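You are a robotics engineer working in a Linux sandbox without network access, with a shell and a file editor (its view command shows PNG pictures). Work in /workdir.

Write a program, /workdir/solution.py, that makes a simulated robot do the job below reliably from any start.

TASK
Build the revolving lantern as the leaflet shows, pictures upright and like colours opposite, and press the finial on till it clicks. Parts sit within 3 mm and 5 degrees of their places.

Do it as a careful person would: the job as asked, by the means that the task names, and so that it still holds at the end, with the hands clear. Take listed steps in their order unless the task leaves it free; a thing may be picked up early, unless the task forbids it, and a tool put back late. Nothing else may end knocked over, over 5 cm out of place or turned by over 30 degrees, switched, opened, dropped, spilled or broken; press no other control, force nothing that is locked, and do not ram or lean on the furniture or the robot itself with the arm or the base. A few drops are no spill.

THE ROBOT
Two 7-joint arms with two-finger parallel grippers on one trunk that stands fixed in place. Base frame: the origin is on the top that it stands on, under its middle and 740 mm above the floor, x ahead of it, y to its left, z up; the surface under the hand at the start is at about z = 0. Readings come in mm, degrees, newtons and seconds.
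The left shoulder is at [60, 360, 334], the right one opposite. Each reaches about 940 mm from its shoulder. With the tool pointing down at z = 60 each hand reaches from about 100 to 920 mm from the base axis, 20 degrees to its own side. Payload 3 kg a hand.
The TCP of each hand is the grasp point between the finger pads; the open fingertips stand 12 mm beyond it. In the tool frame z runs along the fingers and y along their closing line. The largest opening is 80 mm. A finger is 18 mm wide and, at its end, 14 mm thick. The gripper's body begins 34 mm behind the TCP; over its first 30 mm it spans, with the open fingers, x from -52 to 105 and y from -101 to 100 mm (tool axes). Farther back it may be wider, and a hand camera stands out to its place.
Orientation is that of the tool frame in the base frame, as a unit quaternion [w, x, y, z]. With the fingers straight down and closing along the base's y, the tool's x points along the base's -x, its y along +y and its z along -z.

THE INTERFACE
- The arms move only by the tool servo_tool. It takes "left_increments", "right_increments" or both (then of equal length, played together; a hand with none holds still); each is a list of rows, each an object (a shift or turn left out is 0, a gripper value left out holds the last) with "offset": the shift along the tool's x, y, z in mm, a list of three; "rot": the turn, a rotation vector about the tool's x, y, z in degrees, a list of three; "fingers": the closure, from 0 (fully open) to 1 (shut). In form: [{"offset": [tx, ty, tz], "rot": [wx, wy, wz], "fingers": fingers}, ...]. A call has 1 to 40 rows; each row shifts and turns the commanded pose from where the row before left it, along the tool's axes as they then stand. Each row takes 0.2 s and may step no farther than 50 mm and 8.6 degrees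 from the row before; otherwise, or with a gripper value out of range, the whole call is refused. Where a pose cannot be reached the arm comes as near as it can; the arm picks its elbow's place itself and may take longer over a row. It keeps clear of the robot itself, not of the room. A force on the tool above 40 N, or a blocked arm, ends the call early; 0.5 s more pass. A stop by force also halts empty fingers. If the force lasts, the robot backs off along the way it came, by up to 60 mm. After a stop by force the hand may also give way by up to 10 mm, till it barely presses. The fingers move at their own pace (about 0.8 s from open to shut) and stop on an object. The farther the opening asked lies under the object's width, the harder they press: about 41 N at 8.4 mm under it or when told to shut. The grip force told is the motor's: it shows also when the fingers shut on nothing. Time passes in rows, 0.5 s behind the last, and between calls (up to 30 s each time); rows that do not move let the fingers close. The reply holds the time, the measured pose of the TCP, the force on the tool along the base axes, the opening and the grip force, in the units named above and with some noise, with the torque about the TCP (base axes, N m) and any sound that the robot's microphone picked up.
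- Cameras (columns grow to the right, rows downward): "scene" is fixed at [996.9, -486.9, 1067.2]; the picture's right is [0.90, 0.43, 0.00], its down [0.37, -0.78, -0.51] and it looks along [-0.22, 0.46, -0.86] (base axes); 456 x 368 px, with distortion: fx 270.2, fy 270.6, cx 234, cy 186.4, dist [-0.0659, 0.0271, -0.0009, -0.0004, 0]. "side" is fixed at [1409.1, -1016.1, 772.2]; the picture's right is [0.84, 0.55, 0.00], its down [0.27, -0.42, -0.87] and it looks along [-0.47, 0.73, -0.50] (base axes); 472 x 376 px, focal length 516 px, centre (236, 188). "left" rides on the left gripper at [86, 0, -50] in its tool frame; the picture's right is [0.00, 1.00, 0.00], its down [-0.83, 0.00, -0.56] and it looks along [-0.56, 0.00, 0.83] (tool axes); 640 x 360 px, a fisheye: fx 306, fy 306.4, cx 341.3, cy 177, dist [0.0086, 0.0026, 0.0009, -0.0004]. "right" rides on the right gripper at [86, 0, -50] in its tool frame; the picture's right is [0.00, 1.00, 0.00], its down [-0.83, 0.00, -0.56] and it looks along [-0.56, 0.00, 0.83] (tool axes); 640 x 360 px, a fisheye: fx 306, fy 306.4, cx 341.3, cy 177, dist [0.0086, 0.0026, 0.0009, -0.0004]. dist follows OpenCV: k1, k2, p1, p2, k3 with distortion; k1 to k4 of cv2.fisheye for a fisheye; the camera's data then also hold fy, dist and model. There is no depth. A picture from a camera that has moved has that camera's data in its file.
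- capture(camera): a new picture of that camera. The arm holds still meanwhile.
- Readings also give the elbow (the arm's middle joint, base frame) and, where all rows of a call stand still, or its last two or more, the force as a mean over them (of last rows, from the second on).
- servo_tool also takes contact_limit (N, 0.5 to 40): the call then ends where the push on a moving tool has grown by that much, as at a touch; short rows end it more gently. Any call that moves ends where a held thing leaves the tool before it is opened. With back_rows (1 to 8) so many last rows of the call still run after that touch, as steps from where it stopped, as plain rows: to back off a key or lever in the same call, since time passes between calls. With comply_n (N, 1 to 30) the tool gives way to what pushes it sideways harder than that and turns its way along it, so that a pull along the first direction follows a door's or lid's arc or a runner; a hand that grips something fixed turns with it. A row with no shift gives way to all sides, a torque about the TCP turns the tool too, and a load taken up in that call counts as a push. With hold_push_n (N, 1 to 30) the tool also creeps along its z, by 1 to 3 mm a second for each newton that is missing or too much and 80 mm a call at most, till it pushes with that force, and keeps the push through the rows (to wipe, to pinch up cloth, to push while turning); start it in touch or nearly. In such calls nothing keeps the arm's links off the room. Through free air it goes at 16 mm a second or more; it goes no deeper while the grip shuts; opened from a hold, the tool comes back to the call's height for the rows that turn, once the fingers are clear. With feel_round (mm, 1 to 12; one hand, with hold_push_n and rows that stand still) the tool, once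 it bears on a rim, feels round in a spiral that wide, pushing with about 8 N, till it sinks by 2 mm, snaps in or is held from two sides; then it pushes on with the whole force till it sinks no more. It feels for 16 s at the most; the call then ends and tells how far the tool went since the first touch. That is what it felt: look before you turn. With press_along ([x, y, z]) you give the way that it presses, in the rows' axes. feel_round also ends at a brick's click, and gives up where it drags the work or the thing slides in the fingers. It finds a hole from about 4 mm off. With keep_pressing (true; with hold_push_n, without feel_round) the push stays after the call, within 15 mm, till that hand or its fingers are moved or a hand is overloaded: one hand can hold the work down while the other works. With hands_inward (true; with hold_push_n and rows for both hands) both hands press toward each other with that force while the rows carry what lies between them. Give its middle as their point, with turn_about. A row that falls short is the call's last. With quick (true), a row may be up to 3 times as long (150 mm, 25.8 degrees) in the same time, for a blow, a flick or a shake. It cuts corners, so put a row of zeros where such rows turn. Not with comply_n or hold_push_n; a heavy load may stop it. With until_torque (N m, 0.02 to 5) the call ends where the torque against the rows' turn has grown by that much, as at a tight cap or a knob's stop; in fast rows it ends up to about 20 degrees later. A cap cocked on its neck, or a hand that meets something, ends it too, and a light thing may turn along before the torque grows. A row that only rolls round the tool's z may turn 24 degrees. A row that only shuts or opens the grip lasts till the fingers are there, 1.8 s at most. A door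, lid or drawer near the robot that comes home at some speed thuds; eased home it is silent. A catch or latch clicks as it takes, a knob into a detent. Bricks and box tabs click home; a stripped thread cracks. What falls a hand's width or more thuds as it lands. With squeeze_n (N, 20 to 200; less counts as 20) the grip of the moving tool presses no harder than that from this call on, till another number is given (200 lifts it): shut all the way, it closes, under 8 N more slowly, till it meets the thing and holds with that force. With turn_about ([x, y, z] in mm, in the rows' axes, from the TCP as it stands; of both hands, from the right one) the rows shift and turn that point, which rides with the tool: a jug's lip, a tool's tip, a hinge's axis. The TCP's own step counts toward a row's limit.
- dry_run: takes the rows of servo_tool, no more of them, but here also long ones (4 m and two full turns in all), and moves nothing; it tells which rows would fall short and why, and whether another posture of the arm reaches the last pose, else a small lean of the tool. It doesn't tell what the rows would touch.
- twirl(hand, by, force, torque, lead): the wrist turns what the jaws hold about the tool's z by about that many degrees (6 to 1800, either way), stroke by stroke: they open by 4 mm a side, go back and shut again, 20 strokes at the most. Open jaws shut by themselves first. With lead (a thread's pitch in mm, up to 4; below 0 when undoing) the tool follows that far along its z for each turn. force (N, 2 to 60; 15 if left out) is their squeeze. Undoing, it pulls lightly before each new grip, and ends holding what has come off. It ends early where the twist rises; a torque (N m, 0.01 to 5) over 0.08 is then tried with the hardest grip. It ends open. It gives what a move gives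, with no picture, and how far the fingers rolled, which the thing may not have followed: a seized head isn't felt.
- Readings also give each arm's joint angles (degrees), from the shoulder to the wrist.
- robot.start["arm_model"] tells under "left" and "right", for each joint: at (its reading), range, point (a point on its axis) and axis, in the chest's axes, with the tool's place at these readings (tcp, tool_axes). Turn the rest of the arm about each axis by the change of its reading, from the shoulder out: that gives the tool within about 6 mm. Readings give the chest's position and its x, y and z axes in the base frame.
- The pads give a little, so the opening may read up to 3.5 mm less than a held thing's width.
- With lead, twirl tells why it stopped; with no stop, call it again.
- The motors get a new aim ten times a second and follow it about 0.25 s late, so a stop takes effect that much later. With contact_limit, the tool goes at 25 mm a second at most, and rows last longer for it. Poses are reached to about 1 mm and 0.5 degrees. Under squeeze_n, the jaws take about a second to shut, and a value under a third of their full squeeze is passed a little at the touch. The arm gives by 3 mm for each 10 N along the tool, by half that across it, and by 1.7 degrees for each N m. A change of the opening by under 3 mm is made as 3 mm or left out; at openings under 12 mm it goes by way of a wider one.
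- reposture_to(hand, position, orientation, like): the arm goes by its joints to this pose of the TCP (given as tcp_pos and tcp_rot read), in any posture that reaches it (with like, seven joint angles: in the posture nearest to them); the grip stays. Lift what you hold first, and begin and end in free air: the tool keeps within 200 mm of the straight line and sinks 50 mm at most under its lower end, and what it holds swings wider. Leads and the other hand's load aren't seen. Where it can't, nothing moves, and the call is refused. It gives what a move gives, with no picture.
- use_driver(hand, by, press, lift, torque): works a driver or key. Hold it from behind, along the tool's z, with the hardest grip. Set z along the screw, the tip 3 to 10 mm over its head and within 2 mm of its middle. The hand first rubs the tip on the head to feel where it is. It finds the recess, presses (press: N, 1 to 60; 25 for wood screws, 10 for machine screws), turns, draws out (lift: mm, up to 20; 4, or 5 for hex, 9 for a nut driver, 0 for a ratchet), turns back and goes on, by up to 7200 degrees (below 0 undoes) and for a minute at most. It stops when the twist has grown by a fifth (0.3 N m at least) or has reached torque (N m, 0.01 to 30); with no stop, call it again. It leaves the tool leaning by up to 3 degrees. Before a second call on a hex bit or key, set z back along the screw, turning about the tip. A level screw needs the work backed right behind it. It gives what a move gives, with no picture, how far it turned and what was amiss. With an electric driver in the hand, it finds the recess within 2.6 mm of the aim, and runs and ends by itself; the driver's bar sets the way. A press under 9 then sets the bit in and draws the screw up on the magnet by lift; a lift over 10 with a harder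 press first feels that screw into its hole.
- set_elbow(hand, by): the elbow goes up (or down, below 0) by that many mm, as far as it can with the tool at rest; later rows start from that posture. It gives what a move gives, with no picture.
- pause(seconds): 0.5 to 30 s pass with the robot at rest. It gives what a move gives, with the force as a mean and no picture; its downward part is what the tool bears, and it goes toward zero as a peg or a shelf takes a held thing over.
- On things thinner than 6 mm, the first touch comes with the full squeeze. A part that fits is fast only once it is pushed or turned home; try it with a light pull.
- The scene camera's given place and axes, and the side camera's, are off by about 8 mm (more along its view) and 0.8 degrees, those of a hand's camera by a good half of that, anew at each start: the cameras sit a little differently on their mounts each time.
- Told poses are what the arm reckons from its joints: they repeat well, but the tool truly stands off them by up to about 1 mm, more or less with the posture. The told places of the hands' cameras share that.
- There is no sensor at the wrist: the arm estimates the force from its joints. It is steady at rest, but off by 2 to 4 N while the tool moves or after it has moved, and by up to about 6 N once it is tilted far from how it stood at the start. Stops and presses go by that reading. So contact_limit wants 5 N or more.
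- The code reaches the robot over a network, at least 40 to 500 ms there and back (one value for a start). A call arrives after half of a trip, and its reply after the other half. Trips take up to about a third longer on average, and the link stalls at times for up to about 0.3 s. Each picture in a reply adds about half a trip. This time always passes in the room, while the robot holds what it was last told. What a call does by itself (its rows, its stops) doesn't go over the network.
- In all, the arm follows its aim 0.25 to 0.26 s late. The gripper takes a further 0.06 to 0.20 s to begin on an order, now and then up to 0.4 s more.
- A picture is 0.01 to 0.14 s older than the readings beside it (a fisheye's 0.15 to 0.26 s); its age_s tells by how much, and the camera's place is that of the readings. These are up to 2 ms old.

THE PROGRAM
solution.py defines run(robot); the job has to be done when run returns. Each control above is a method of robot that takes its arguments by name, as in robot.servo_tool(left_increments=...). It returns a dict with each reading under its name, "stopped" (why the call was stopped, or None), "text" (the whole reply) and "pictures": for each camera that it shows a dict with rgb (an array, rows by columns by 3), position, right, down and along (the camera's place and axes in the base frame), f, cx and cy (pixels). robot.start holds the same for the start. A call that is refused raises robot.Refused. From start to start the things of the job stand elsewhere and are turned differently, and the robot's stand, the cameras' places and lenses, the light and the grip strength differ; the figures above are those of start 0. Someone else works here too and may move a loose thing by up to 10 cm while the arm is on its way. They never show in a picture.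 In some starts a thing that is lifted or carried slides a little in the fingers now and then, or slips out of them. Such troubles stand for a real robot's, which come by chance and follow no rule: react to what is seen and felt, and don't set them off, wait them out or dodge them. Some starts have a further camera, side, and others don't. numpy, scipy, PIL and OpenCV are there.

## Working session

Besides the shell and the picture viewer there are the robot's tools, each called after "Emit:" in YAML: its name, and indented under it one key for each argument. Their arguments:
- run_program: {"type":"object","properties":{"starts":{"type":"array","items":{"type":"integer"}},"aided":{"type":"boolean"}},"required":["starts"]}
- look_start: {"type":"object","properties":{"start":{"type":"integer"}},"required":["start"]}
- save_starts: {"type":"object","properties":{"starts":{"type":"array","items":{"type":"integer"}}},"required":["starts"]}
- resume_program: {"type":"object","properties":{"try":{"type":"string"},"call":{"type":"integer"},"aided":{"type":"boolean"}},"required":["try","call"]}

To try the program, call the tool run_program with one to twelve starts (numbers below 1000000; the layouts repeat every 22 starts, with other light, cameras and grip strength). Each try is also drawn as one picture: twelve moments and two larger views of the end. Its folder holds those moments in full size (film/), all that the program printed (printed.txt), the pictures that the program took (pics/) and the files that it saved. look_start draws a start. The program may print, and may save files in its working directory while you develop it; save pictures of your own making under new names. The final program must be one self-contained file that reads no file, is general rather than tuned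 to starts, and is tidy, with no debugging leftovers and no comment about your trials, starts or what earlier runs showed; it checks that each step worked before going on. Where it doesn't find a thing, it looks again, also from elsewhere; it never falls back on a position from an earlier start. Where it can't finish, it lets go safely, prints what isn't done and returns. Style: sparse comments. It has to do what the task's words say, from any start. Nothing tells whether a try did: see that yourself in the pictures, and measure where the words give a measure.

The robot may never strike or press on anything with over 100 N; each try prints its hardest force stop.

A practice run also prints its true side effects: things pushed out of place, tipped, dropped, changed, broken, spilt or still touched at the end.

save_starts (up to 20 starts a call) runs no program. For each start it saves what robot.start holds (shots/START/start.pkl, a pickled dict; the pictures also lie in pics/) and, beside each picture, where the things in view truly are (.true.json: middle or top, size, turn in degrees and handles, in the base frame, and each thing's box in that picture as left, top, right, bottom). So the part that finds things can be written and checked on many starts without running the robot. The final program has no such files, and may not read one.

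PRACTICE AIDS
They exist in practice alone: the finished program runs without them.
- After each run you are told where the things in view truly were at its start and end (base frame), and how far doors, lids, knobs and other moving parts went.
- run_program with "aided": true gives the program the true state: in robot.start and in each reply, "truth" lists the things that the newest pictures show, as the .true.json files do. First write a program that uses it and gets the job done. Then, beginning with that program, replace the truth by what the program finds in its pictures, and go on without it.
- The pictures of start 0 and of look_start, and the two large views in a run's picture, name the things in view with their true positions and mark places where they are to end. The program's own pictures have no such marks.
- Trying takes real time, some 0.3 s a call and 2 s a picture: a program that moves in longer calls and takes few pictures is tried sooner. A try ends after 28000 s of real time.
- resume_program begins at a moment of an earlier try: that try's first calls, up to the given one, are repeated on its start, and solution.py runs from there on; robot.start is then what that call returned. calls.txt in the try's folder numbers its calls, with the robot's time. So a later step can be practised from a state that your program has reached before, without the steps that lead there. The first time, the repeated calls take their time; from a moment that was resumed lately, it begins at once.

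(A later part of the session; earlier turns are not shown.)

```bash
cd /workdir; cat src/f_fit.py src/f_mounts.py src/g_scene.py
```

```text
# ---------------------------------------------------------------- fitting outlines

GLOSSY = ('lacquer', 'maroon', 'slit')


def edges(solid, eye, step):
    """Points and directions along the lines that can form a solid's outline from the eye."""
    half, e, lines = solid.half, apply(inv(solid.pose), eye), []

    def line(middle, axis):
        n = int(np.sqrt(24 * half[axis] / step))
        t = (np.arange(n)[:, None] + .5) / max(n, 1) * 2 - 1
        lines.append((middle + t * half * np.eye(3)[axis], np.tile(np.eye(3)[axis], (n, 1))))

    def ring(middle, u, v, r):
        n = int(np.clip(12 * np.sqrt(r / step), 12, 90))
        c, s = circle(1, n).T[:, :, None]
        lines.append((middle + r * (c * u + s * v), c * v - s * u))

    if solid.paint == 'line':
        line(np.zeros(3), half.argmax())
    elif solid.form == 'box':
        for axis, a, b in itertools.product(range(3), (-1, 1), (-1, 1)):
            corner = np.insert([a, b], axis, 0) * half
            if (corner * (e - corner) > 0).sum() in (1, 1 + (solid.paint in GLOSSY)):
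                line(corner, axis)
    elif solid.form == 'rod':
        for z in (-half[2], half[2]):
            ring(z * UP, *np.eye(3)[:2], half[0])
        spread = np.arccos(min(1, half[0] / np.hypot(*e[:2])))
        for a in np.arctan2(e[1], e[0]) + np.array([-spread, spread]):
            line(half * [np.cos(a), np.sin(a), 0], 2)
    else:
        u, k = unit(np.cross(e, [.3, .5, .8])), half[0]**2 / (e @ e)
        ring(k * e, u, np.cross(unit(e), u), half[0] * np.sqrt(1 - k))
    points, directions = (np.vstack(x) for x in zip(*lines or [(np.zeros((0, 3)),) * 2]))
    return apply(solid.pose, points), directions @ solid.pose[:3, :3].T


def paints_hit(solids, eye, rays):
    """Distances to the solids, and the paint that each ray meets; glossy ones do not show at a grazing angle."""
    hits = cast(solids, eye, rays)
    first = np.where(np.isfinite(hits.min(0)), hits.argmin(0), -1)
    seen = np.array([s.paint or '' for s in solids] + [''])[first]
    for i in set(first[np.isin(seen, GLOSSY)]):
        s, at = solids[i], np.flatnonzero(first == i)
        face = (np.abs(apply(inv(s.pose), eye + rays[at] * hits[i, at, None])) - s.half).argmax(1)
        seen[at[(np.abs(dot(rays[at], s.pose[:3, :3].T[face])) < .36) & (s.form == 'box')]] = ''
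    return hits, seen


def visible_outline(view, own, others):
    """Where a part's paints should end in a view: points, pixels, outward normals and paints."""
    step = max(1., np.linalg.norm(own[0].pose[:3, 3] - view.eye) / 100)
    unclear = (None, 'vague') if step < 1.3 else (None, 'vague', 'slit')
    pieces = [edges(s, view.eye, step) + (s.paint,) for s in own if s.paint not in unclear]
    points, directions = (np.vstack([p[i] for p in pieces]) for i in (0, 1))
    paints = np.concatenate([[p[2]] * len(p[0]) for p in pieces])
    pixels = view.project(points)
    normals = unit(view.project(points + .1 * directions) - pixels) @ [[0, 1], [-1, 0]]
    keep = view.shows(pixels, 6)
    points, pixels, normals, paints = points[keep], pixels[keep], normals[keep], paints[keep]
    distance, sides = np.linalg.norm(points - view.eye, axis=1), []
    for side in (-1, 1):
        rays = view.rays(pixels + side * 1.2 * normals)
        hits, seen = paints_hit(own + view.fingers + others, view.eye, rays)
        sides.append((seen, hits.min(0) - distance, hits[len(own):].min(0) - distance))
    seen, depths, other_depths = np.array([s[0] for s in sides]), *np.array([s[1:] for s in sides]).swapaxes(0, 1)
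    in_a, in_b = seen == paints
    inner, outer = np.where(in_a, depths, depths[::-1])
    keep = (in_a != in_b) & (np.abs(inner) < 12) & (outer > -6) & (seen != 'vague').all(0)
    keep |= (paints == 'line') & (np.abs(depths) < 3).all(0) & (np.abs(np.minimum(depths, 9).sum(0)) < 1)
    keep &= other_depths.min(0) > -4
    return points[keep], pixels[keep], (normals * np.where(in_a, 1, -1)[:, None])[keep], paints[keep]


def trace(view, pixels, normals, paints, reach):
    """How far outward from the pixels each paint ends, or a dark line runs, in the picture, and how surely."""
    steps = np.arange(-reach - 2, reach + 2.1, .5)
    lines = pixels[:, None] + steps[:, None] * normals[:, None]
    sideways = normals[:, None] @ [[0, 1], [-1, 0]]
    colours = np.mean([view.read(view.image, lines + k * sideways) for k in (-1, 0, 1)], 0)
    steep = np.linalg.norm(colours[:, 2:] - colours[:, :-2], axis=2)[:, 2:-2]
    green = colours[paints == 'line', :, 1]
    steep[paints == 'line'] = np.maximum(np.minimum(green[:, :-6], green[:, 6:]) - green[:, 3:-3], 0)
    before, peak, after = steep[:, :-2], steep[:, 1:-1], steep[:, 2:]
    gate = np.ones_like(peak)
    for paint in set(paints) - {'line'}:
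        like = likeness(paint, colours[paints == paint])
        gate[paints == paint] = like[:, :-8] * (1 - (0 if paint == 'paper' else .9) * like[:, 8:])
    sure = gate * ramp(peak, .01, .08) * ((peak >= before) & (peak > after))
    best = (sure * np.sqrt(peak) * np.exp(-.7 * (steps[4:-4] / reach)**2)).argmax(1)
    at = np.arange(len(pixels)), best
    between = (before[at] - after[at]) / np.minimum(before[at] - 2 * peak[at] + after[at], -1e-6) / 4
    return steps[4:-4][best] + np.clip(between, -.25, .25), sure[at]


def leverage(T, points, gradients):
    """Change of the residuals with a small twist of the frame T."""
    g = gradients @ T[:3, :3]
    return np.hstack([g, np.radians(np.cross(apply(inv(T), points), g))])


def outline_terms(view, own, others, reach):
    points, pixels, normals, paints = visible_outline(view, own, others)
    if not len(points):
        return points, points, *np.zeros((3, 0))
    gradients = np.stack([dot(view.project(points + .1 * e) - pixels, normals) * 10 for e in np.eye(3)], 1)
    # From close by, the shapes are less exact than the pixels.
    grain = np.maximum(1, .4 * np.linalg.norm(gradients, axis=1))
    offsets, sure = trace(view, pixels, normals, paints, round(reach * np.median(grain)))
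    return points, gradients / grain[:, None], offsets / grain, sure, paints != 'line'


def robust_solve(J, offsets, sure, prior, stiffness, reach):
    """The step that explains the offsets best; outliers count less and less."""
    x = np.zeros(J.shape[1])
    for scale in np.geomspace(reach, max(.5, reach / 5), 8):
        w = sure / (1 + ((offsets - J @ x) / scale)**2)**2
        x = np.linalg.solve(J.T * w @ J + np.diag(stiffness), J.T * w @ offsets - stiffness * prior)
    return x


def fit(views, shape, T, spread, others, pivot=None, reaches=(8, 4, 2)):
    """The pose of a part that matches its outline in the views, and the share of it that is found there.

    spread tells how far the part may be off T, as shifts and turns in the frame pivot."""
    pivot = T if pivot is None else pivot
    # Beside the pose, each view has a shift of its own, and a width by which the paints spill over their edges.
    stiffness = np.maximum(np.r_[spread, np.ravel([[v.slack] * 3 + [.4] for v in views])], 1e-3)**-2
    total = np.zeros(len(stiffness))
    for reach in reaches:
        frame, own = pivot @ twist(total[:6]), total[6:].reshape(-1, 4)
        terms = [outline_terms(v, placed(moved(frame @ inv(pivot) @ T, shift), shape), others, reach)
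                 for v, shift in zip(views, own[:, :3])]
        points, gradients, offsets, sure, spills = (np.concatenate(x) for x in zip(*terms))
        if len(points) < 6:
            return T, 0.
        counts = [len(t[0]) for t in terms]
        weights = np.minimum(1, 80 / np.repeat(counts, counts))
        J = np.c_[leverage(frame, points, gradients), block_diag(*[np.c_[t[1], t[4]] for t in terms])]
        offsets = offsets - spills * np.repeat(own[:, 3], counts)
        step = robust_solve(J, offsets, sure * weights, total, stiffness, reach)
        total += step
    share = weights @ (np.minimum(1, 2 * sure) * (np.abs(offsets - J @ step) < 1)) / max(weights.sum(), 20)
    return pivot @ twist(total[:6]) @ inv(pivot) @ T, float(share)


# ---------------------------------------------------------------- the cameras' mounts

# Points and directions of the lines where the dark pads meet the white fingers, with the hand wide open.
PAD_EDGES = np.array([[(9, -49, 3.5), (9, 49, 3.5), (0, -49, -4.8), (0, 49, -4.8)], [UP, UP, (1, 0, 0), (1, 0, 0)]])


def ray_miss(p1, r1, p2, r2):
    """How far two rays pass each other (about in pixels), and how far along each they do."""
    n = np.cross(r1, r2)
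    square, apart = dot(n, n) + 1e-12, p2 - p1
    d1, d2 = dot(np.cross(apart, r2), n) / square, dot(np.cross(apart, r1), n) / square
    return 300 * dot(apart, n) / np.sqrt(square) / np.hypot(d1, d2), d1, d2


def shared_features(views):
    """For each feature that two views show: their indices, and its ray in each camera's frame."""
    sift, features = cv2.SIFT_create(contrastThreshold=.015, enable_precise_upscale=True), []
    for v in views:
        points, marks = sift.detectAndCompute(cv2.cvtColor(v.rgb, cv2.COLOR_RGB2GRAY), None)
        small = np.array([p.size < 8 for p in points])
        features.append((v.local_rays(np.array([p.pt for p in points])[small]),
                         np.sqrt(marks / marks.sum(1, keepdims=True))[small]))
    told, pairs = np.array([v.told for v in views]), []
    for i, j in itertools.combinations(range(len(views)), 2):
        (a, marks_a), (b, marks_b) = features[i], features[j]
        unlike = np.sqrt(np.maximum(0, 2 - 2 * marks_a @ marks_b.T))
        m, n = np.nonzero(unlike < .6)
        miss, d1, d2 = ray_miss(told[i, :3, 3], a[m] @ told[i, :3, :3].T, told[j, :3, 3], b[n] @ told[j, :3, :3].T)
        off = (np.abs(miss) > 8) | (np.minimum(d1, d2) < 120)
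        unlike[m[off], n[off]] = 2
        best, (first, second) = unlike.argmin(1), np.partition(unlike, 1, 1)[:, :2].T
        sure = (first < .45) & (first < .75 * second) & (unlike.argmin(0)[best] == np.arange(len(a)))
        pairs += [(i, j, *a[k], *b[best[k]]) for k in np.flatnonzero(sure)]
    pairs = np.array(pairs)
    return (*pairs[:, :2].T.astype(int), pairs[:, 2:5], pairs[:, 5:8])


def pad_rays(views):
    """Rays to the pads' edges, in the frame of one hand's camera."""
    view, (middles, directions) = views[0], PAD_EDGES
    points = middles[:, None] + np.linspace(-5, 5, 7)[:, None] * directions[:, None]
    brightness = np.log(np.median([v.image.mean(2) for v in views], 0) + .05)

    def pixels(p):
        return view.project(apply(view.tool, p))

    shifts = grid(*[np.arange(-10, 10.1, .7)] * 3)[:, None]
    inside, outside = (view.read(brightness, pixels(points.reshape(-1, 3) * [1, k, 1] + shifts)) for k in (.985, 1.015))
    points = points + shifts[np.minimum(outside - inside, .7).sum(1).argmax()]
    normals = unit(pixels(points + .1 * directions[:, None]) - pixels(points)) @ [[0, 1], [-1, 0]]
    normals *= np.sign(dot(normals, pixels(points * [1, 1.01, 1]) - pixels(points)))[..., None]
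    offsets = [np.median([trace(v, p, n, np.full(7, 'dark'), 3)[0] for v in views]) for p, n in zip(pixels(points), normals)]
    return view.local_rays(pixels(points[:, 3]) + normals[:, 3] * np.c_[offsets])


def calibrate(views):
    """How each camera really sits on its hand, from the features that the views share and from its own fingers."""
    i, j, rays_i, rays_j = shared_features(views)
    told, hands = np.array([v.told for v in views]), [HANDS.index(v.hand) for v in views]
    own = [[v for v in views if v.hand == hand] for hand in HANDS]
    pads = [pad_rays(vs) for vs in own]
    # The unknowns: the two mounts, the error of each view, and a shift of each arm as a whole.
    spread = np.array([[5, 5, 5, .5, .5, .5]] * 2 + [[.3, .3, .3, .04, .04, .04]] * len(views) + [[.8] * 6])

    def misses(x):
        d = x.reshape(-1, 6) * spread
        cameras = [inv(vs[0].tool) @ vs[0].told @ twist(mount) for vs, mount in zip(own, d)]
        at_pads = [ray_miss(T[:3, 3], rays @ T[:3, :3].T, *PAD_EDGES)[0] for T, rays in zip(cameras, pads)]
        shifts, d = d[-1].reshape(2, 3)[hands], d[hands] + d[2:-1]
        eyes = told[:, :3, 3] + (told[:, :3, :3] @ d[:, :3, None])[..., 0] + shifts
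        R = told[:, :3, :3] @ Rotation.from_rotvec(d[:, 3:], degrees=True).as_matrix()
        a, b = np.einsum('nab,nb->na', R[i], rays_i), np.einsum('nab,nb->na', R[j], rays_j)
        return np.r_[np.ravel(at_pads), ray_miss(eyes[i], a, eyes[j], b)[0]]

    x, weights = np.zeros(spread.size), np.r_[np.full(8, 100.), np.full(len(i), 6.)]
    for reach in (20, 5, 2.5):
        now = misses(x)
        J = np.array([misses(x + .01 * e) - now for e in np.eye(len(x))]).T / .01
        x += robust_solve(J, -now, weights, x, np.ones(len(x)), reach)
    return {hand: twist(d) for hand, d in zip(HANDS, x.reshape(-1, 6) * spread)}


# ---------------------------------------------------------------- the scene

LYING_FINIAL = pose(pitch=109) @ pose(*-middle_of('finial'))
FINIAL_REST = pose(z=10.4) @ LYING_FINIAL
ON_TABLE, ANYHOW = [6, 6, 0, 0, 0, 6], [4, 4, 4, 6, 6, 6]
# How far a part that rests somewhere may be off its assumed pose (shifts, then turns).
PLAY = {'frame': [6, 6, 3, 5, 5, 6], 'light': [6, 6, 0, 0, 0, 0], 'drum': [6, 6, 0, 0, 0, 0],
        'finial': [6, 6, 0, 0, 15, 20], 'post': [.3, .3, 0, 1, 1, 1], 'spindle': [.3, .3, 0, 1, 1, 0],
        'panel': [1.5, .8, 0, 2, 0, .7], 'leaflet': [10, 20, 0, 0, 0, 2]}
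# Where a measurement from close by starts: what holds parts may have turned, and panels lean in their slots.
STARTS = {'panel': [pose(y=y, roll=lean) for y, lean in grid((0, -4, 4), (0, -2.5, 2.5, -5, 5))],
          'finial': [pose(x, y, 0, *turn) @ LYING_FINIAL for x, y in [(0, 0), *circle(5, 4)]
                     for turn in [(0, -109), *grid(range(0, 360, 45), (0, -17))]],
          **dict.fromkeys(('panel stand', 'post stand', 'base'),
                          [pose(y=y, yaw=turn) for y, turn in ((0, 0), (0, -6), (0, 6), (-4, 0), (4, 0))])}
LOOSE = ('base', 'frame', 'roof', 'post stand', 'panel stand', 'drum', 'light', 'finial')
SEATS = {'post stand': {'spindle': pose(-80, 0, 6), **{f'post#{i}': pose(x, 0, 7) for i, x in enumerate(POST_SLOTS)}},
         'panel stand': {f'panel#{i}': pose(0, y, 8) for i, y in enumerate(PANEL_SLOTS)}}
TABLE = box(1500, 1500, -50, 0)
FOUND, FALLEN = .25, .15
# Spots that show a paint when a panel is upright: the lotus's leaves, the star's upper points.
PICTURES = {'pink': ('green', grid((-24, -18, -12, 12, 18, 24), [0], (19, 22))),
            'yellow': ('red', np.array([(0, 0, 78), (0, 0, 83), (-14, 0, 70), (14, 0, 70), (-19, 0, 72), (19, 0, 72)]))}


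class Scene:
    """The poses of all known things by name, what each stands in or is built on, and which are at a slant."""

    def __init__(self):
        self.poses, self.carriers, self.fallen, self.yellow = {}, {}, set(), set()

    def copy(self):
        scene = Scene()
        scene.poses, scene.carriers = dict(self.poses), dict(self.carriers)
        return scene

    def riders(self, name):
        return [rider for rider, carrier in self.carriers.items() if carrier == name]

    def solids(self, but=()):
        return [s for name, T in self.poses.items() if name not in but for s in solids_of(name, T)]

    def move(self, name, T):
        if name not in self.poses:
            for rider, seat in SEATS.get(name, {}).items():
                self.poses[rider], self.carriers[rider] = seat, name
        change = T @ inv(self.poses.get(name, np.eye(4)))
        self.poses.update({rider: change @ self.poses[rider] for rider in self.riders(name)})
        self.poses[name] = T

    def straighten(self):
        """Parts lean loosely in their stands; for planning they count as upright."""
        for stand, seats in SEATS.items():
            self.poses.update({name: self.poses[stand] @ seats[name] for name in self.riders(stand)})

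    def measure(self, name, views, start=None, reaches=(8, 4, 2)):
        kind, T = kind_of(name), self.poses[name] if start is None else start
        pivot, play = footing(kind, T) if kind == 'finial' else T, PLAY.get(kind, ON_TABLE)
        if name in self.fallen:
            # One picture hardly tells height from distance.
            pivot, play = footing(kind, T), ANYHOW if len(views) > 1 else [4, 4, .7, 1.5, 1.5, 6]
        views = [v for v in views if np.linalg.norm(v.project(T[:3, 3]) - v.centre) < 400]
        if not views:
            return T, 0.
        return fit(views, LOOKS[kind], T, play, self.solids([name]), pivot, reaches)

    def pinpoint(self, name, views, start):
        offsets = STARTS.get(kind_of(name), [np.eye(4)])
        start = footing(name, start) if name == 'finial' else start
        return max((self.measure(name, views, start @ offset) for offset in offsets), key=lambda f: f[1])

    def find_leaflets(self, views):
        found = [self.measure('leaflet', views, T @ pose(yaw=facing), (12, 6, 3))
                 for _, T in Maps(views, [], (440, 720)).find('leaflet', 8) for facing in (0, 180)]
        kept = []
        for T, share in sorted(found, key=lambda f: -f[1]):
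            if share > .42 and all(abs(T[1, 3] - other[1, 3]) > 420 for other in kept):
                kept.append(T)
        self.poses.update({f'leaflet#{i}': T for i, T in enumerate(kept)})
        return len(kept)

    def find(self, kind, views, maps):
        """Puts a loose part where it fits best, apart from the other things; tells whether it was found."""
        best, others = (0., None), self.solids([kind] + self.riders(kind))
        for score, T in maps.find(kind, 6 if kind == 'finial' else 2):
            if score < .4 or clearances(others, np.r_[T[:2, 3], 9, 9][None])[0] < -3:
                continue
            starts = {'frame': [T @ pose(z=12), T], 'finial': [T @ FINIAL_REST, T @ pose(8, yaw=180) @ FINIAL_REST]}
            for start in starts.get(kind, [T]):
                trial = self.copy()
                trial.move(kind, start)
                found, share = trial.measure(kind, views)
                best = max(best, (share * score, found), key=lambda b: b[0])
        if best[0] > FOUND:
            self.note(kind, best[1])
        return best[0] > FOUND

    def find_fallen(self, name, views, maps):
        """Puts a part where it fits best at any slant and height; tells whether it was found."""
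        kind, others, best = kind_of(name), self.solids([name]), (FALLEN, None)
        perched = [found for floor in (20, 136) if kind in ('drum', 'roof', 'frame') for found in maps.find(kind, 1, floor)]
        for score, T in maps.find_fallen(kind, TINTS[kind]) + perched:
            T, share = fit(views, LOOKS[kind], T, ANYHOW, others, footing(kind, T))
            if score * share > best[0] and clearances(others + [TABLE], cover(solids_of(kind, T))).min() > -6:
                best = score * share, T
        if best[1] is None:
            return False
        T = best[1]
        if kind in ('post', 'frame') and T[2, 2] < 0:
            T = upended(kind, T)
        # It is turned about its axis, as far as it looks the same, till its y is level and its x points down.
        turn = np.degrees(np.arctan2(-T[2, 1], -T[2, 0]))
        if kind in ('light', 'spindle', 'finial') or kind == 'post' and T[2, 2] < .9:
            T = T @ pose(yaw=turn)
        self.note(name, T, slanted=kind != 'finial')
        return True

    def find_panel(self, name, views, maps):
        """The same for a panel; its picture tells which edge is the top."""
        tint, others, middle = 'yellow' if name in self.yellow else 'pink', self.solids([name]), middle_of('panel')
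        known = [apply(T, middle) for other, T in self.poses.items() if kind_of(other) == 'panel' and other != name]
        guesses = [*maps.find_panels(tint), *(T for _, T in maps.find_fallen('panel', tint, 6))]
        found = [fit(views, LOOKS['panel'], T, ANYHOW, others, footing('panel', T)) for T in guesses]
        found = [(share, T) for T, share in found if share > .5 and apply(T, middle)[2] > -4
                 and all(np.linalg.norm(apply(T, middle) - other) > 18 for other in known)]
        if not found:
            return False
        T, (paint, marks) = max(found, key=lambda f: f[0])[1], PICTURES[tint]

        def shown(T):
            points = apply(T, marks)
            likes = np.concatenate([likeness(paint, v.colours(points))[v.sees(points, others)] for v in views])
            return (likes.sum() + .3) / (len(likes) + 1)

        log('   PICTURE', round(shown(T), 2), round(shown(upended('panel', T)), 2), max(f[0] for f in found))  #DEV
        self.note(name, max(T, upended('panel', T), key=shown), slanted=True)
        return True

    def note(self, name, T, carrier=None, slanted=False):
        self.move(name, T)
        self.carriers.pop(name, None)
        self.fallen.discard(name)
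        if carrier:
            self.carriers[name] = carrier
        if slanted:
            self.fallen.add(name)

    def yellowness(self, panel, views):
        points, solids = apply(self.poses[panel], grid(range(-36, 37, 6), (-2, 2), range(30, 101, 5))), self.solids()
        rgb = np.vstack([v.colours(points)[v.sees(points, solids, 1)] for v in views])
        return np.median(np.log((rgb[:, 1] + .02) / (rgb[:, 2] + .02)))
```

```bash
cd /workdir; cat src/h_plan.py src/i_body.py
```

```text
# ---------------------------------------------------------------- planning

SWIVELS = np.arange(-60, 61, 15.)
FINGER_BALLS = 12


def cover(solids, radius=8.):
    """Balls that fill the given solids."""
    balls = []
    for s in solids:
        r = min(radius, max(s.half.min(), 4))
        inner = np.maximum(s.half - r, 0)
        points = grid(*(np.linspace(-h, h, int(np.ceil(h / 9)) + 1) for h in inner))
        if s.form != 'box':
            points[:, :2] *= np.minimum(1, inner[0] / (np.hypot(*points[:, :2].T) + 1e-9))[:, None]
        balls.append(np.c_[apply(s.pose, points), np.full(len(points), r)])
    return np.vstack(balls)


def rate(arm, poses, ways, gap, solids, now):
    """How well the arm goes straight from each tool pose along each of the ways, and the joints at the first way's end.

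    The score is 0 where the arm falls short or touches a solid."""
    scores, starts = np.zeros(len(poses)), np.zeros((len(poses), 7))
    ways = np.array([np.broadcast_to(way, (len(poses), 3)) for way in ways])
    steps = (np.linalg.norm(ways, axis=2).max(1) // 25).astype(int) + 1
    level_jaws = np.abs(poses[:, 2, 1]) < .2
    index, room = np.flatnonzero(level_jaws & arm.may_reach(poses)), np.full(len(poses), 30.)
    for way, t in [(ways[0], 0)] + [(way, (i + 1) / n) for way, n in zip(ways, steps) for i in range(n)]:
        gaps = clearances(solids, placed_balls(moved(poses[index], t * way[index]), arm.hand_balls(gap)), 15)
        body = np.where(gaps[:, :FINGER_BALLS].min(1) > .5, gaps[:, FINGER_BALLS:].min(1), 0)
        room[index] = np.minimum(room[index], 2 * body)
        index = index[room[index] > 0]
    if not len(index):
        return scores, starts
    index, swivel = np.repeat(index, len(SWIVELS)), np.tile(SWIVELS, len(index))
    room, joints = room[index], arm.solve(poses[index], swivel)[None]
    for leg in range(len(ways) + 1):
        if leg:
            goals = moved(poses[index], ways[leg - 1, index])
            joints = np.concatenate([joints, arm.follow(joints[0], goals, steps[leg - 1])[None]])
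        keep = ~np.isnan(joints[leg, :, 0])
        if keep.any():
            room[keep] = np.minimum(room[keep], clearances(solids, arm.balls(joints[leg, keep]), 30).min(1))
        keep &= room > 0
        if not keep.any():
            return scores, starts
        index, swivel, room, joints = index[keep], swivel[keep], room[keep], joints[:, keep]
    bend = -np.degrees(joints[:, :, 3].max(0))
    ease = np.exp(-np.abs(swivel) / 250 - np.abs(joints[1] - now).max(1) / 25) * (.4 + .6 * ramp(bend, 35, 60))
    score = (1 - np.exp(-(room / 8)**1.6)) * ease
    order = np.argsort(score)
    scores[index[order]], starts[index[order]] = score[order], joints[1, order]
    return scores, starts


def waypoints(arm, start, goal, count=900):
    """Joint poses above and around the way from start to goal, the nearer ones first."""
    random, spread = np.random.default_rng(0), np.linspace(0, 1, count)[:, None]
    vias = start + random.choice([0, .25, .5, .75, 1], (count, 1), p=[.27, .14, .18, .14, .27]) * (goal - start)
    vias = np.clip(vias + random.normal(0, [.3, .3, .3, .4, .7, .7, .7], (count, 7)) * spread, arm.low, arm.high)
    aside = random.normal([-.3, 0, 0], [.4, .4, 0], (count, 3)) * random.choice([0, 1, 1], (count, 1))
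    rise = random.uniform(20, np.minimum(60 + 900 * spread, 300))
    vias = arm.follow(vias, moved(arm.frames(vias)[:, 7], rise * (UP + aside)), 4)
    return vias[~np.isnan(vias[:, 0])]


def route(arm, start, goal, tool_balls, solids, margin):
    """Joint poses that lead from start to goal in straight legs, clear of the solids; None if none do."""
    ends = np.array([start, goal])
    end_tcp = arm.frames(ends)[:, 7, :3, 3]
    end_room = clearances(solids, arm.balls(ends, tool_balls), 40).min(1)

    def free(q):
        # The margin is less near the two ends, where things may be close.
        away = np.linalg.norm(arm.frames(q)[:, 7, None, :3, 3] - end_tcp, axis=2)
        near = np.minimum(away / 8 + np.maximum(end_room, 0), away / 2 + end_room) - 2
        return clearances(solids, arm.balls(q, tool_balls), margin + 1).min(1) > np.minimum(margin, near.min(1))

    def clear(a, b):
        q = np.linspace(a, b, int(np.abs(a - b).max() / .03) + 6)
        return free(q[2::5]).all() and free(q).all()

    def shortened(way):
        if len(way) < 3:
            return way
        k = next(k for k in range(len(way) - 1, 0, -1) if k == 1 or clear(way[0], way[k]))
        return way[:1] + shortened(way[k:])

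    if clear(start, goal):
        return [start, goal]
    # Two trees of ways grow from the ends till they share a pose.
    vias, trees = waypoints(arm, start, goal), ([[start]], [[goal]])
    for via in vias[free(vias)][:250]:
        for tree in trees:
            nearest = sorted(tree[1:], key=lambda way: np.linalg.norm(way[-1] - via) + len(way) / 4)[:2]
            for way in tree[:1] + nearest:
                if clear(way[-1], via):
                    tree.append(way + [via])
                    break
        if all(tree[-1][-1] is via for tree in trees):
            return shortened(trees[0][-1] + trees[1][-1][-2::-1])
    return None


# ---------------------------------------------------------------- moving and looking

Load = namedtuple('Load', 'name in_hand start carrier origin')
# Tool poses (point, heading, tilt, spin) from which the right hand looks the table over; the left mirrors them.
SURVEY = (((700, -200, 390), 0, 0, -100), ((600, -330, 400), 0, -15, 180), ((720, -480, 380), 0, 0, 90),
          ((720, -160, 380), 10, 5, 100), ((790, -110, 340), 15, 25, 15), ((790, -430, 340), 0, 25, 0))
PARKING = ((520, -470, 440), 0, 0, 90)


class Body:
    """The robot with what it knows of its surroundings."""

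    def __init__(self, robot):
        self.robot, self.state = robot, robot.start
        self.arms = {hand: Arm(hand, self.state['chest position']) for hand in HANDS}
        self.scene, self.clutter = Scene(), []
        self.loads, self.aims, self.clicked = dict.fromkeys(HANDS), {}, False
        self.mounts = {hand: np.eye(4) for hand in HANDS}
        self.greys = {hand: np.full(3, 128.) for hand in HANDS}

    def call(self, control, **arguments):
        try:
            self.state = getattr(self.robot, control)(**arguments)
        except self.robot.Refused as refusal:
            raise Refusal(f'a move was refused: {refusal}')
        self.clicked |= any(sound in str(self.state.get('heard')) for sound in ('snap', 'click'))
        return self.state['stopped']

    def tool(self, hand):
        T = moved(np.eye(4), self.state[hand + '_tcp_pos'])
        T[:3, :3] = Rotation.from_quat(np.roll(self.state[hand + '_tcp_rot'], -1)).as_matrix()
        return T

    def joints(self, hand):
        return self.arms[hand].from_readings(self.state[hand + '_joint angles'])

    def gap(self, hand):
        return self.state[hand + '_finger_gap']

    def force(self, hand):
        return np.array(self.state[hand + '_ft_force'], float)

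    def held(self, hand):
        return self.tool(hand) @ self.loads[hand].in_hand

    def obstacles(self, but=(), scene=None):
        return (scene or self.scene).solids(but) + self.clutter + [TABLE, box(200, 900, 0, 130, 245)]

    def bulk(self, hand, q, margin=0.):
        """Solids that cover an arm and its hand."""
        balls = self.arms[hand].balls(q, [(0, -55, -50, 75), (0, 55, -50, 75), (50, 0, -60, 75)]).reshape(-1, 4)
        return [ball(r + margin, 0)._replace(pose=pose(x, y, z)) for x, y, z, r in balls]

    def glide(self, hand, T, speed=150., gap=None, **options):
        """Moves the tool straight to T or, with a contact limit, till it touches."""
        change = inv(self.tool(hand)) @ T
        shift, turn = change[:3, 3], rotvec(change[:3, :3])
        n = int(max(np.linalg.norm(shift) / (.2 * speed), np.linalg.norm(turn) / 6)) + 1
        rows = [{'offset': (shift @ twist(np.r_[0, 0, 0, turn * i / n])[:3, :3] / n).tolist(),
                 'rot': (turn / n).tolist()} for i in range(n)]
        if gap is not None:
            rows[0]['fingers'] = 1 - gap / 80
        for i in range(0, n, 40):
            stopped = self.call('servo_tool', **{hand + '_increments': rows[i:i + 40]}, **options)
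            if stopped and 'contact_limit' not in options:
                raise Failed(f'the {hand} arm was stopped: {stopped}')
            if stopped:
                return stopped

    def nudge(self, hand, shift, speed=150., **options):
        return self.glide(hand, moved(self.tool(hand), shift), speed, **options)

    def fingers(self, hand, gap, **options):
        self.call('servo_tool', **{hand + '_increments': [{'fingers': 1 - gap / 80}]}, **options)

    def travel(self, hand, goal):
        """Takes the arm to the joint pose by a clear way."""
        arm, load = self.arms[hand], self.loads[hand]
        balls = arm.hand_balls(self.gap(hand))
        if load:
            # It may slide down in the fingers.
            shapes = [solids_of(load.name, moved(load.in_hand, -sag * self.tool(hand)[2, :3])) for sag in (0, 14)]
            balls = np.vstack([balls, *map(cover, shapes)])
        solids, self.aims[hand] = self.obstacles() + self.bulk(OTHER[hand], self.joints(OTHER[hand])), goal
        for margin in (25, 12, 4):
            legs = route(arm, self.joints(hand), goal, balls, solids, margin)
            if legs:
                break
        else:
            raise NoWay(f'the {hand} arm finds no clear way')
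        log('ROUTE', hand, margin, len(legs) - 1)  #DEV
        # Given a long leg at once, the robot would choose a way of its own.
        for a, b in zip(legs, legs[1:]):
            for q in np.linspace(a, b, int(np.abs(b - a).max()) + 2)[1:]:
                self.swing(hand, q)

    def swing(self, hand, q, halvings=3):
        """Goes straight to a joint pose; a way that is refused as a whole is taken in halves."""
        T = self.arms[hand].frames(q)[0, 7]
        try:
            stopped = self.call('reposture_to', hand=hand, position=T[:3, 3].tolist(), like=self.arms[hand].to_readings(q),
                                orientation=np.roll(Rotation.from_matrix(T[:3, :3]).as_quat(), 1).tolist())
        except Refusal:
            log('NOTE refused', halvings)  #DEV
            if not halvings:
                raise
            self.swing(hand, (self.joints(hand) + q) / 2, halvings - 1)
            return self.swing(hand, q, halvings - 1)
        if stopped:
            raise Failed(f'the {hand} arm was stopped on its way: {stopped}')

    def posture(self, hand, point, heading, tilt, spin):
        s = self.arms[hand].side
        T = tool_pose(np.multiply(point, [1, s, 1]), heading * s, tilt, spin * s)
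        return self.arms[hand].solve(T[None], np.zeros(1))[0]

    def park(self, hand):
        q = self.posture(hand, *PARKING)
        if np.abs(q - self.joints(hand)).max() > .1:
            try:
                self.travel(hand, q)
            except NoWay:
                self.travel(OTHER[hand], self.posture(OTHER[hand], *PARKING))
                self.travel(hand, q)

    def approach(self, hand, goal):
        """Travels once the other arm is out of the way."""
        self.park(OTHER[hand])
        self.travel(hand, goal)

    def look(self, hand, past_load=True, settle=True):
        if settle:
            self.call('pause', seconds=.5)
        view = View(self.robot.capture(camera=hand)['pictures'][hand], hand, self.tool(hand), self.gap(hand))
        view.pose = view.told @ self.mounts[hand]
        self.greys[hand] = view.balance(self.greys[hand])
        if past_load and self.loads[hand]:
            view.fingers += solids_of(self.loads[hand].name, self.held(hand))
        return view

    def survey(self):
        views = []
        for hand in HANDS:
            for viewpoint in SURVEY:
                self.approach(hand, self.posture(hand, *viewpoint))
                views.append(self.look(hand))
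        return views

    def get_bearings(self):
        """Rises clear of the table, looks it over, sets the cameras' mounts right and finds all parts."""
        for hand in HANDS:
            self.nudge(hand, UP * max(0, 420 - self.tool(hand)[2, 3]), 220, gap=80)
        self.scene.poses['unknown'] = pose()
        self.park('right')
        views = self.survey()
        del self.scene.poses['unknown']
        self.mounts = calibrate(views)
        for v in views:
            v.pose = v.told @ self.mounts[v.hand]
        self.scene.find_leaflets(views)
        for kind in LOOSE:
            if kind in ('base', 'finial'):
                maps = Maps(views, self.scene.solids(), y_range=(-680, 640))
            if not self.scene.find(kind, views, maps):
                raise Failed(f'the {kind} is nowhere to be seen')
        self.clutter = Maps(views, self.scene.solids(), (500, 920), (-560, 560)).clutter()
        return views
```

```bash
cd /workdir; cat src/j_build.py
```

```text
# ---------------------------------------------------------------- how each part is handled

def grips(tips, tilts, along=(0,), aside=(0,)):
    """Grips from above that bring the fingertips down to the given height."""
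    return np.array([tool_pose((x, y, tips + 12 * np.cos(np.radians(t)) + 9 * abs(np.sin(np.radians(t)))), 0, t)
                     for t, x, y in grid(tilts, along, aside)])


def turns(count):
    return np.array([pose(yaw=a) for a in np.arange(count) * 360 / count])


def lying_grip(yaw, tilt):
    """A grip on the lying finial from any side."""
    middle = pose(6.6 * abs(np.sin(np.radians(yaw))), yaw=yaw)
    back = (1.5 + 9 * abs(np.sin(np.radians(tilt))) - 9.5) / np.cos(np.radians(tilt)) + 12
    return inv(FINIAL_REST) @ middle @ tool_pose((0, 0, 9.5), 0, tilt) @ pose(z=-back)


def low_grips(z, radius):
    """Slanting grips on a rod that lies on the table with its x down."""
    return np.array([tool_pose((radius - 1.5 - 12 * np.sin(np.radians(t)) - 9 * np.cos(np.radians(t)), 0, z), 0, t, spin)
                     for t, spin in grid(range(40, 91, 10), (0, 180))])


# turns: how often a grip repeats around the part; width: between the pads; opening: on the way to it;
# entry: length of the way into its seat; support: what it is built on; seats: its places there.
Handling = namedtuple('Handling', 'grips turns width opening entry support seats')
ROUND = 24
HANDLING = {
    'light': Handling(grips(6.5, range(-50, 51, 10)), ROUND, 40, 56, 4, 'base', [pose(z=18)]),
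    'spindle': Handling(grips(58, range(-30, 31, 5)), ROUND, 6, 26, 12, 'light', [pose(z=6)]),
    'drum': Handling(grips(57, range(-40, 41, 10)), ROUND, 14, 34, 54, 'light', [pose(z=33)]),
    'post': Handling(grips(98, range(-50, 51, 5)), 4, 16, 30, 11, 'base', [pose(x, y, 7) for x, y in CORNERS]),
    'panel': Handling(grips(88, range(-30, 31, 5), (-25, 0, 25)), 2, 4, 15, 121, 'base', turns(4) @ pose(0, 53, 18)),
    'frame': Handling(grips(1.5, range(-30, 31, 10), aside=(-53.15, 53.15)), 4, 33.5, 52, 11, 'base', [pose(z=128)]),
    'roof': Handling(grips(37, range(-50, 51, 10)), 4, 26, 46, 8, 'frame', [pose(z=4)]),
    'finial': Handling(np.array([tool_pose((0, 0, 13), 0, s * t) @ pose(z=-6) for t in range(65, 86, 5)
                                 for s in (-1, 1)]), ROUND, 21, 42, 8, 'roof', [pose(z=53)]),
}
LYING_SIDES = np.vstack([grid(grid((0, 180), range(-30, 31, 15)).sum(1), range(-40, 41, 10)),
                         grid((90, 270), range(-30, 31, 10))])
LYING_GRIPS = np.array([lying_grip(*side) for side in LYING_SIDES])
# For posts and the spindle if they have toppled, and for the finial if it stands.
RESCUE = {'post': low_grips(105, 8), 'spindle': low_grips(66, 4.5), 'finial': grips(5, range(-30, 31, 15))}
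HOVER = 60.
MEETING = np.array([500., 0., 480.])
# Where to try next if a part stands on the rim of its seat.
PECKS = np.vstack([[(0, 0), (0, 0)], circle(1.3, 4)[[0, 2, 1, 3]], circle(2.3, 8)[[1, 5, 3, 7, 0, 4, 2, 6]]])

# Tool poses whose camera looks at the origin from all sides, and the boxes by which a hand hides things.
LOOKOUTS = np.array([pose(yaw=side) @ tool_pose(apply(pose(pitch=rise), (-far, 0, 0)), pan, 90 - rise, 180) @ inv(CAMERA)
                     for side, rise, far, pan in grid(range(0, 360, 15), (20, 30, 40, 50), (270, 340, 420), (-30, 0, 30))])
PALM = [box(30, 101, -115, -34), box(35, 22, -95, -42, 75)]

Grasp = namedtuple('Grasp', 'hand name grip start')


def level(T):
    return pose(*T[:3, 3], yaw_of(T))


def swung(tool, point):
    """The tool turned about the wrist till it is at a point close by."""
    shift = point - tool[:3, 3]
    return moved(tool, shift) @ twist(np.r_[0, 0, 0, np.degrees(np.cross(UP, shift @ tool[:3, :3])) / TOOL_LENGTH])


def facing(seat, T, count):
    """The seat turned about its axis as near to T as the part's symmetry allows."""
    yaw = yaw_of(inv(seat) @ T)
    return seat @ pose(yaw=yaw if count == ROUND else np.round(yaw * count / 360) * 360 / count)


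def refit(views, shape, T, others, pivot, tight, wide, rises=(0,)):
    """A pose near T or, if that fits clearly better, one farther off, higher or lower; and its share."""
    near = fit(views, shape, T, tight, others, pivot, (5, 3, 2))
    reaches = (14, 7, 4, 2) if len(rises) == 1 else (7, 4, 2)
    far = max((fit(views, shape, moved(T, rise * UP), wide, others, pivot, reaches) for rise in rises), key=lambda f: f[1])
    return far if far[1] > near[1] + .11 * (tight != wide) else near


# ---------------------------------------------------------------- picking and placing

class Hands(Body):
    def call(self, control, **arguments):
        stopped = super().call(control, **arguments)
        for hand, load in self.loads.items():
            if load and self.gap(hand) < .55 * HANDLING[kind_of(load.name)].width:
                self.scene.poses[load.name], self.loads[hand] = self.held(hand), None
                raise Missing(load.name, 'slipped out of the fingers')
        return stopped

    def locate(self, hand, name):
        """Measures a part from close by, with the stand that it is in; tells whether it is about as it was."""
        scene, view = self.scene, self.look(hand)
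        whole, before = scene.carriers.get(name, name), scene.poses[name]
        T, share = scene.pinpoint(whole, [view], scene.poses[whole])
        if share < (.65 if name == 'finial' else .35):
            raise Missing(whole)
        scene.move(whole, T)
        change = inv(before) @ scene.poses[name]
        if np.linalg.norm(change[:3, 3]) > 9 or lean_of(change) > 12:
            return False
        if whole != name:
            start = T @ SEATS[whole][name] if whole in SEATS else scene.poses[name]
            T, share = scene.pinpoint(name, [view], start)
            if share < .35 and kind_of(name) == 'panel':
                raise Missing(name)
            # Wood hardly shows against the wood of its stand.
            scene.move(name, T if share > .3 else start)
        return True

    def grasp(self, grasp):
        hand, name, grip, start = grasp
        h = HANDLING[kind_of(name)]
        self.fingers(hand, h.opening)
        self.approach(hand, start)
        if not self.locate(hand, name):
            raise Failed(f'the {kind_of(name)} has been shifted')
        T = self.scene.poses[name]
        goal, leaning = T @ grip, self.scene.carriers.get(name) == 'panel stand'
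        if leaning:
            slot = self.scene.poses['panel stand'] @ SEATS['panel stand'][name]
            T = slot @ pose((inv(slot) @ T)[0, 3])
            goal = swung(T @ grip, goal[:3, 3])
        self.glide(hand, moved(goal, 28 * UP), 60)
        self.glide(hand, goal, 25, contact_limit=8)
        if np.linalg.norm((self.tool(hand) - goal)[:3, 3]) > 2.5:
            if leaning:
                # A finger that has landed on a neighbour tips it aside.
                self.fingers(hand, h.opening + 14)
            raise Missing(name, 'could not be reached')
        if leaning:
            self.glide(hand, T @ grip, 20)
            self.scene.poses[name] = T
        self.fingers(hand, 0)
        if not .55 * h.width < self.gap(hand) < h.width + (12 if name == 'finial' else 3):
            raise Missing(name, 'was missed')

    def pick(self, grasp):
        hand, name = grasp.hand, grasp.name
        self.grasp(grasp)
        T, carrier = self.scene.poses.pop(name), self.scene.carriers.pop(name, None)
        in_hand = inv(self.tool(hand)) @ T
        in_hand[1, 3] = inv(grasp.grip)[1, 3]
        origin = level(inv(self.scene.poses[carrier]) @ T) if carrier else T
        self.loads[hand], self.clicked = Load(name, in_hand, grasp.start, carrier, origin), False
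        self.nudge(hand, 25 * UP, 30)
        among_posts = np.linalg.norm((T - self.scene.poses['base'])[:2, 3]) < 80
        self.nudge(hand, max(HOVER - 25, HANDLING[kind_of(name)].entry * among_posts) * UP, 80)

    def release(self, hand, T, carrier=None):
        """Lets go of the part, which then is at T, and rises."""
        name, self.loads[hand] = self.loads[hand].name, None
        self.scene.note(name, T, carrier, slanted=name in self.scene.fallen and not carrier)
        self.fingers(hand, HANDLING[kind_of(name)].opening)
        self.nudge(hand, 45 * UP, 60)

    def ease_off(self, hand):
        """The spindle may spring out of the light as the jaws open, so the palm holds it down and leaves it slowly."""
        self.nudge(hand, -2.5 * UP, 50, gap=14)
        self.call('pause', seconds=1)
        self.nudge(hand, 7 * UP, 2)

    def set_down(self, hand, T):
        """Lowers the part from over T till it rests on the table."""
        goal = T @ inv(self.loads[hand].in_hand)
        self.glide(hand, moved(goal, 12 * UP), 50)
        self.glide(hand, moved(goal, -5 * UP), 12, contact_limit=5)
        self.release(hand, T)

    def post_witness(self, hand, seat):
        """Brings the other hand's camera to where it shows the held part and its seat from the side, if it can."""
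        other, tool, kind = OTHER[hand], self.tool(hand), kind_of(self.loads[hand].name)
        now = self.joints(hand)[None]
        seated = self.arms[hand].follow(now, moved(tool, (seat - self.held(hand))[:3, 3])[None], 6)
        busy = self.bulk(hand, np.vstack([now, seated[~np.isnan(seated[:, 0])]]), 25)
        middle = tool[:3, 3] * [1, 1, .5]
        tools = moved(LOOKOUTS, middle)
        tools = tools[(tools[:, 0, 3] > 450) & ((tools[:, 1, 3] - middle[1]) * self.arms[other].side < 0)]
        scores, starts = rate(self.arms[other], tools, [0 * UP], self.gap(other), self.obstacles() + busy, self.joints(other))
        screens = self.scene.solids() + placed(tool, PALM + finger_boxes(self.gap(hand)))
        targets = [cover(solids_of(kind, self.held(hand)))[:, :3], apply(pose(*seat[:2, 3], 20), np.c_[circle(70), [0] * 12])]
        for k in np.flatnonzero(scores):
            eye = (tools[k] @ CAMERA)[:3, 3]
            shown = [np.mean(cast(screens, eye, unit(p - eye)).min(0) > np.linalg.norm(p - eye, axis=1)) for p in targets]
            scores[k] *= np.prod(shown) * (.2 + abs(unit(middle - eye) @ tool[:3, 1])) * 300 / np.linalg.norm(middle - eye)
        for k in np.argsort(-scores)[:min(3, (scores > .05).sum())]:
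            log('NOTE witness', round(scores[k], 2), (tools[k] @ CAMERA)[:3, 3] - middle)  #DEV
            try:
                self.travel(other, starts[k])
                return [other]
            except NoWay:
                continue
        return []

    def watch(self, hands, support, but=(), first=False):
        """Pictures from the hands that agree on where the lantern or a stand is; this is measured anew."""
        scene, views = self.scene, [self.look(hand, past_load=False, settle=hand == hands[0]) for hand in hands]
        whole = scene.carriers.get(support, support)
        firm = [whole] + [n for n in scene.riders(whole) if kind_of(n) in ('post', 'frame') and n not in but]
        firm = ['roof'] if support == 'roof' else firm
        scene.move(whole, moved(scene.poses[whole], -first * scene.poses[whole][2, 3] * UP))
        start, wide = scene.poses[firm[0]], [6, 6, 1.5, .2, .2, 6]
        shape = [s for n in firm for s in placed(inv(start) @ scene.poses[n], LOOKS[kind_of(n)])]
        others, load = scene.solids(firm), self.loads[hands[0]]
        others += solids_of(load.name, self.held(hands[0])) if load else []
        for view in views[1:]:
            view.fingers, view.slack = view.fingers + views[0].fingers + placed(views[0].tool, PALM), .6
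        found, share = refit(views, shape, start, others, start, wide if first else [.5, .5, .4, .1, .1, .3], wide)
        if first and share < .3:
            raise Missing(whole)
        scene.move(whole, level(found) @ inv(start) @ scene.poses[whole])
        for view in views[1:]:
            view.slack = 0.
            seen, share = fit([view], shape, found, [1.5, 1.5, 1.5, .15, .15, .15], others, reaches=(5, 3, 2))
            if share > .3:
                view.pose = found @ inv(seen) @ view.pose
        return views

    def measure_load(self, hand, views):
        """The held part may have slid in the fingers."""
        load = self.loads[hand]
        T, _ = refit(views, LOOKS[kind_of(load.name)], self.held(hand), self.scene.solids(), self.tool(hand),
                     [.7, .4, .7, .15, .7, .15], [2.5, .4, 2.5, .15, 4, .15], range(-24, 13, 4))
        if np.abs(T - self.held(hand))[:3, 3].max() > 3: log('NOTE slid', (T - self.held(hand))[:3, 3].round(1))  #DEV
        self.loads[hand] = load._replace(in_hand=inv(self.tool(hand)) @ T)
        return solids_of(load.name, T)

    def sight(self, hands, support, first=False):
        """Measures what the held part goes on and, in the same pictures, the part itself."""
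        scene, views = self.scene, self.watch(hands, support, first=first)
        load = self.measure_load(hands[0], views)
        if first and support in ('light', 'frame'):
            scene.poses[support] = fit(views, SHAPES[support], scene.poses[support], [.7, .7, .3, 0, 0, .5],
                                       scene.solids([support]) + load, reaches=(4, 2))[0]

    def insert(self, hand, support, seat):
        """Brings the held part from over its seat down into it, lets go and checks it."""
        name, whole = self.loads[hand].name, self.scene.carriers.get(support, support)
        h, hands = HANDLING[kind_of(name)], [hand] + self.post_witness(hand, self.scene.poses[support] @ seat)

        def goal(rise, aside=(0, 0)):
            T = facing(level(self.scene.poses[support]) @ seat, self.held(hand), h.turns)
            return moved(T @ inv(self.loads[hand].in_hand), [*aside, rise])

        def short():
            return (self.tool(hand) - goal(0))[2, 3]

        def entered():
            return short() < .85 * h.entry - 1

        self.sight(hands, support, first=True)
        self.glide(hand, goal(h.entry + 9), 40)
        self.sight(hands, support)
        pushes = 0
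        for attempt, aside in enumerate(PECKS):
            aside = aside * (not entered())
            self.glide(hand, goal(min(short(), h.entry) + 3, aside), 15)
            # It is to bear lightly on its seat: a light part may bounce out if it is dropped the last bit.
            if self.glide(hand, goal(-2, aside), 15, contact_limit=7):
                self.nudge(hand, -1.5 * UP, 10)
            self.sight(hands, support)
            log('   SHORT', name, short(), (self.tool(hand) - goal(0))[:2, 3])  #DEV
            if entered() and name == 'finial':
                self.press(hand)
                pushes += 2
            elif entered() and 1.8 < short() < 12 and name != 'spindle':
                self.nudge(hand, -(short() + 8) * UP, 10, contact_limit=12)
                self.sight(hands, support)
                pushes += 1
                log('   PUSHED', name, short(), (self.tool(hand) - goal(0))[:2, 3])  #DEV
            strained = attempt < 2 and np.linalg.norm((self.tool(hand) - goal(0))[:2, 3]) > 2
            if self.clicked if name == 'finial' else short() < 2.4 and not strained:
                T = goal(0) @ self.loads[hand].in_hand
                if support == 'light' and name == 'spindle' and inv(self.loads[hand].in_hand)[2, 3] < 51:
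                    self.ease_off(hand)
                self.release(hand, T, whole)
                return self.check(name, self.watch(hands, support, [name]))
            if pushes > 3:
                break
        raise Failed(f'the {kind_of(name)} does not go into its place')

    def press(self, hand):
        """Presses the held part down, harder and harder, till it clicks; then takes the load off."""
        depth = 0
        while not self.clicked and depth < 24:
            if self.nudge(hand, -3 * UP, 10, contact_limit=40):
                return
            depth += 3
            log('NOTE press', self.force(hand)[2], self.clicked)  #DEV
        self.nudge(hand, max(depth - 2, 0) * UP, 20)

    def put_back(self, hand):
        load = self.loads[hand]
        self.approach(hand, load.start)
        if load.carrier:
            self.insert(hand, load.carrier, load.origin)
        else:
            self.set_down(hand, load.origin)

    def check(self, name, views):
        """Looks whether a part that was let go sits in its place; if it does not, it counts as loose again."""
        kind, seat, others = kind_of(name), self.scene.poses[name], self.scene.solids([name])
        T, share = refit(views, LOOKS[kind], seat, others, seat, [1, 1, .5, .5, .5, 1], [4, 4, 1.5, 3, 3, 4], (1, 5, 9, 13))
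        off = inv(seat) @ T
        log('   CHECK', round(share, 2), off[:3, 3], lean_of(off))  #DEV
        if share < .25:
            self.scene.note(name, seat)
            raise Missing(name, 'does not show in its place')
        if kind != 'finial' and (max(np.hypot(*off[:2, 3]), off[2, 3]) > 3 or lean_of(off) > 5):
            T, _ = fit(views, LOOKS[kind], T, [4, 4, 4, 10, 10, 6], others, footing(kind, T), (8, 8, 4, 2))
            self.scene.note(name, T, slanted=True)
            raise Failed(f'the {kind} does not sit right')

    def seek(self, name, hand):
        """Finds a thing anew: looks from where the hand is, then from the best points of the survey."""
        kind, scene, last = kind_of(name), self.scene, self.scene.poses[name][:3, 3]
        others = scene.solids([name] + scene.riders(name))
        scene.fallen.discard(name)

        def remoteness(lookout):
            eye = apply(inv(self.arms[lookout[0]].frames(lookout[1])[0, 7] @ CAMERA), last)
            return np.linalg.norm(eye)**3 / eye[2]**2

        def around(span, solids):
            return Maps(views, solids, (max(last[0] - span, 460), min(max(last[0], 600) + span, 960)),
                        (last[1] - span, last[1] + span))

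        views = [self.look(hand)]
        for hand, q in sorted([(h, self.posture(h, *v)) for h in HANDS for v in SURVEY], key=remoteness)[:6]:
            self.approach(hand, q)
            views.append(self.look(hand))
            if len(views) > 2 and (self.find_seated(name, views)
                                   or kind in PROBES and scene.find(kind, views, around(50 * len(views), others))):
                return
        find = scene.find_panel if kind == 'panel' else scene.find_fallen
        if kind in TINTS and find(name, views, around(220, others + self.clutter)):
            return
        T, share = scene.pinpoint(name, views, scene.poses[name])
        if share < .45 or kind in TINTS:
            raise Lost(f'the {kind} is nowhere to be seen')
        scene.move(name, T)

    def find_seated(self, name, views):
        """Tells whether a part shows in one of the places where it may belong."""
        kind, scene, best = kind_of(name), self.scene, (.72 if name == 'spindle' else .45, None, None, None)
        for support, seat in self.vacancies(name):
            seat = level(scene.poses[support]) @ seat
            T, share = scene.pinpoint(name, views, seat)
            best = max(best, (share, T, seat, support), key=lambda b: b[0])
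        _, T, seat, support = best
        if support in SEATS:
            scene.note(name, T, support)
        elif support == 'roof' and not self.clicked:
            scene.note(name, T)
        elif support:
            scene.note(name, facing(seat, T, HANDLING[kind].turns), 'base')
            self.check(name, views)
        return bool(support)

    def vacancies(self, name):
        """The free places for a part in the lantern and in the stands, as (support, seat on it)."""
        scene, h = self.scene, HANDLING.get(kind_of(name))
        places = [(stand, seats[name]) for stand, seats in SEATS.items() if name in seats]
        if h and scene.carriers.get(h.support, h.support) == 'base':
            places += [(h.support, seat) for seat in h.seats]
        taken = [T for other, T in scene.poses.items() if kind_of(other) == kind_of(name) and other != name]
        return [(support, seat) for support, seat in places
                if all(np.linalg.norm((scene.poses[support] @ seat - T)[:3, 3]) > 20 for T in taken)]
```

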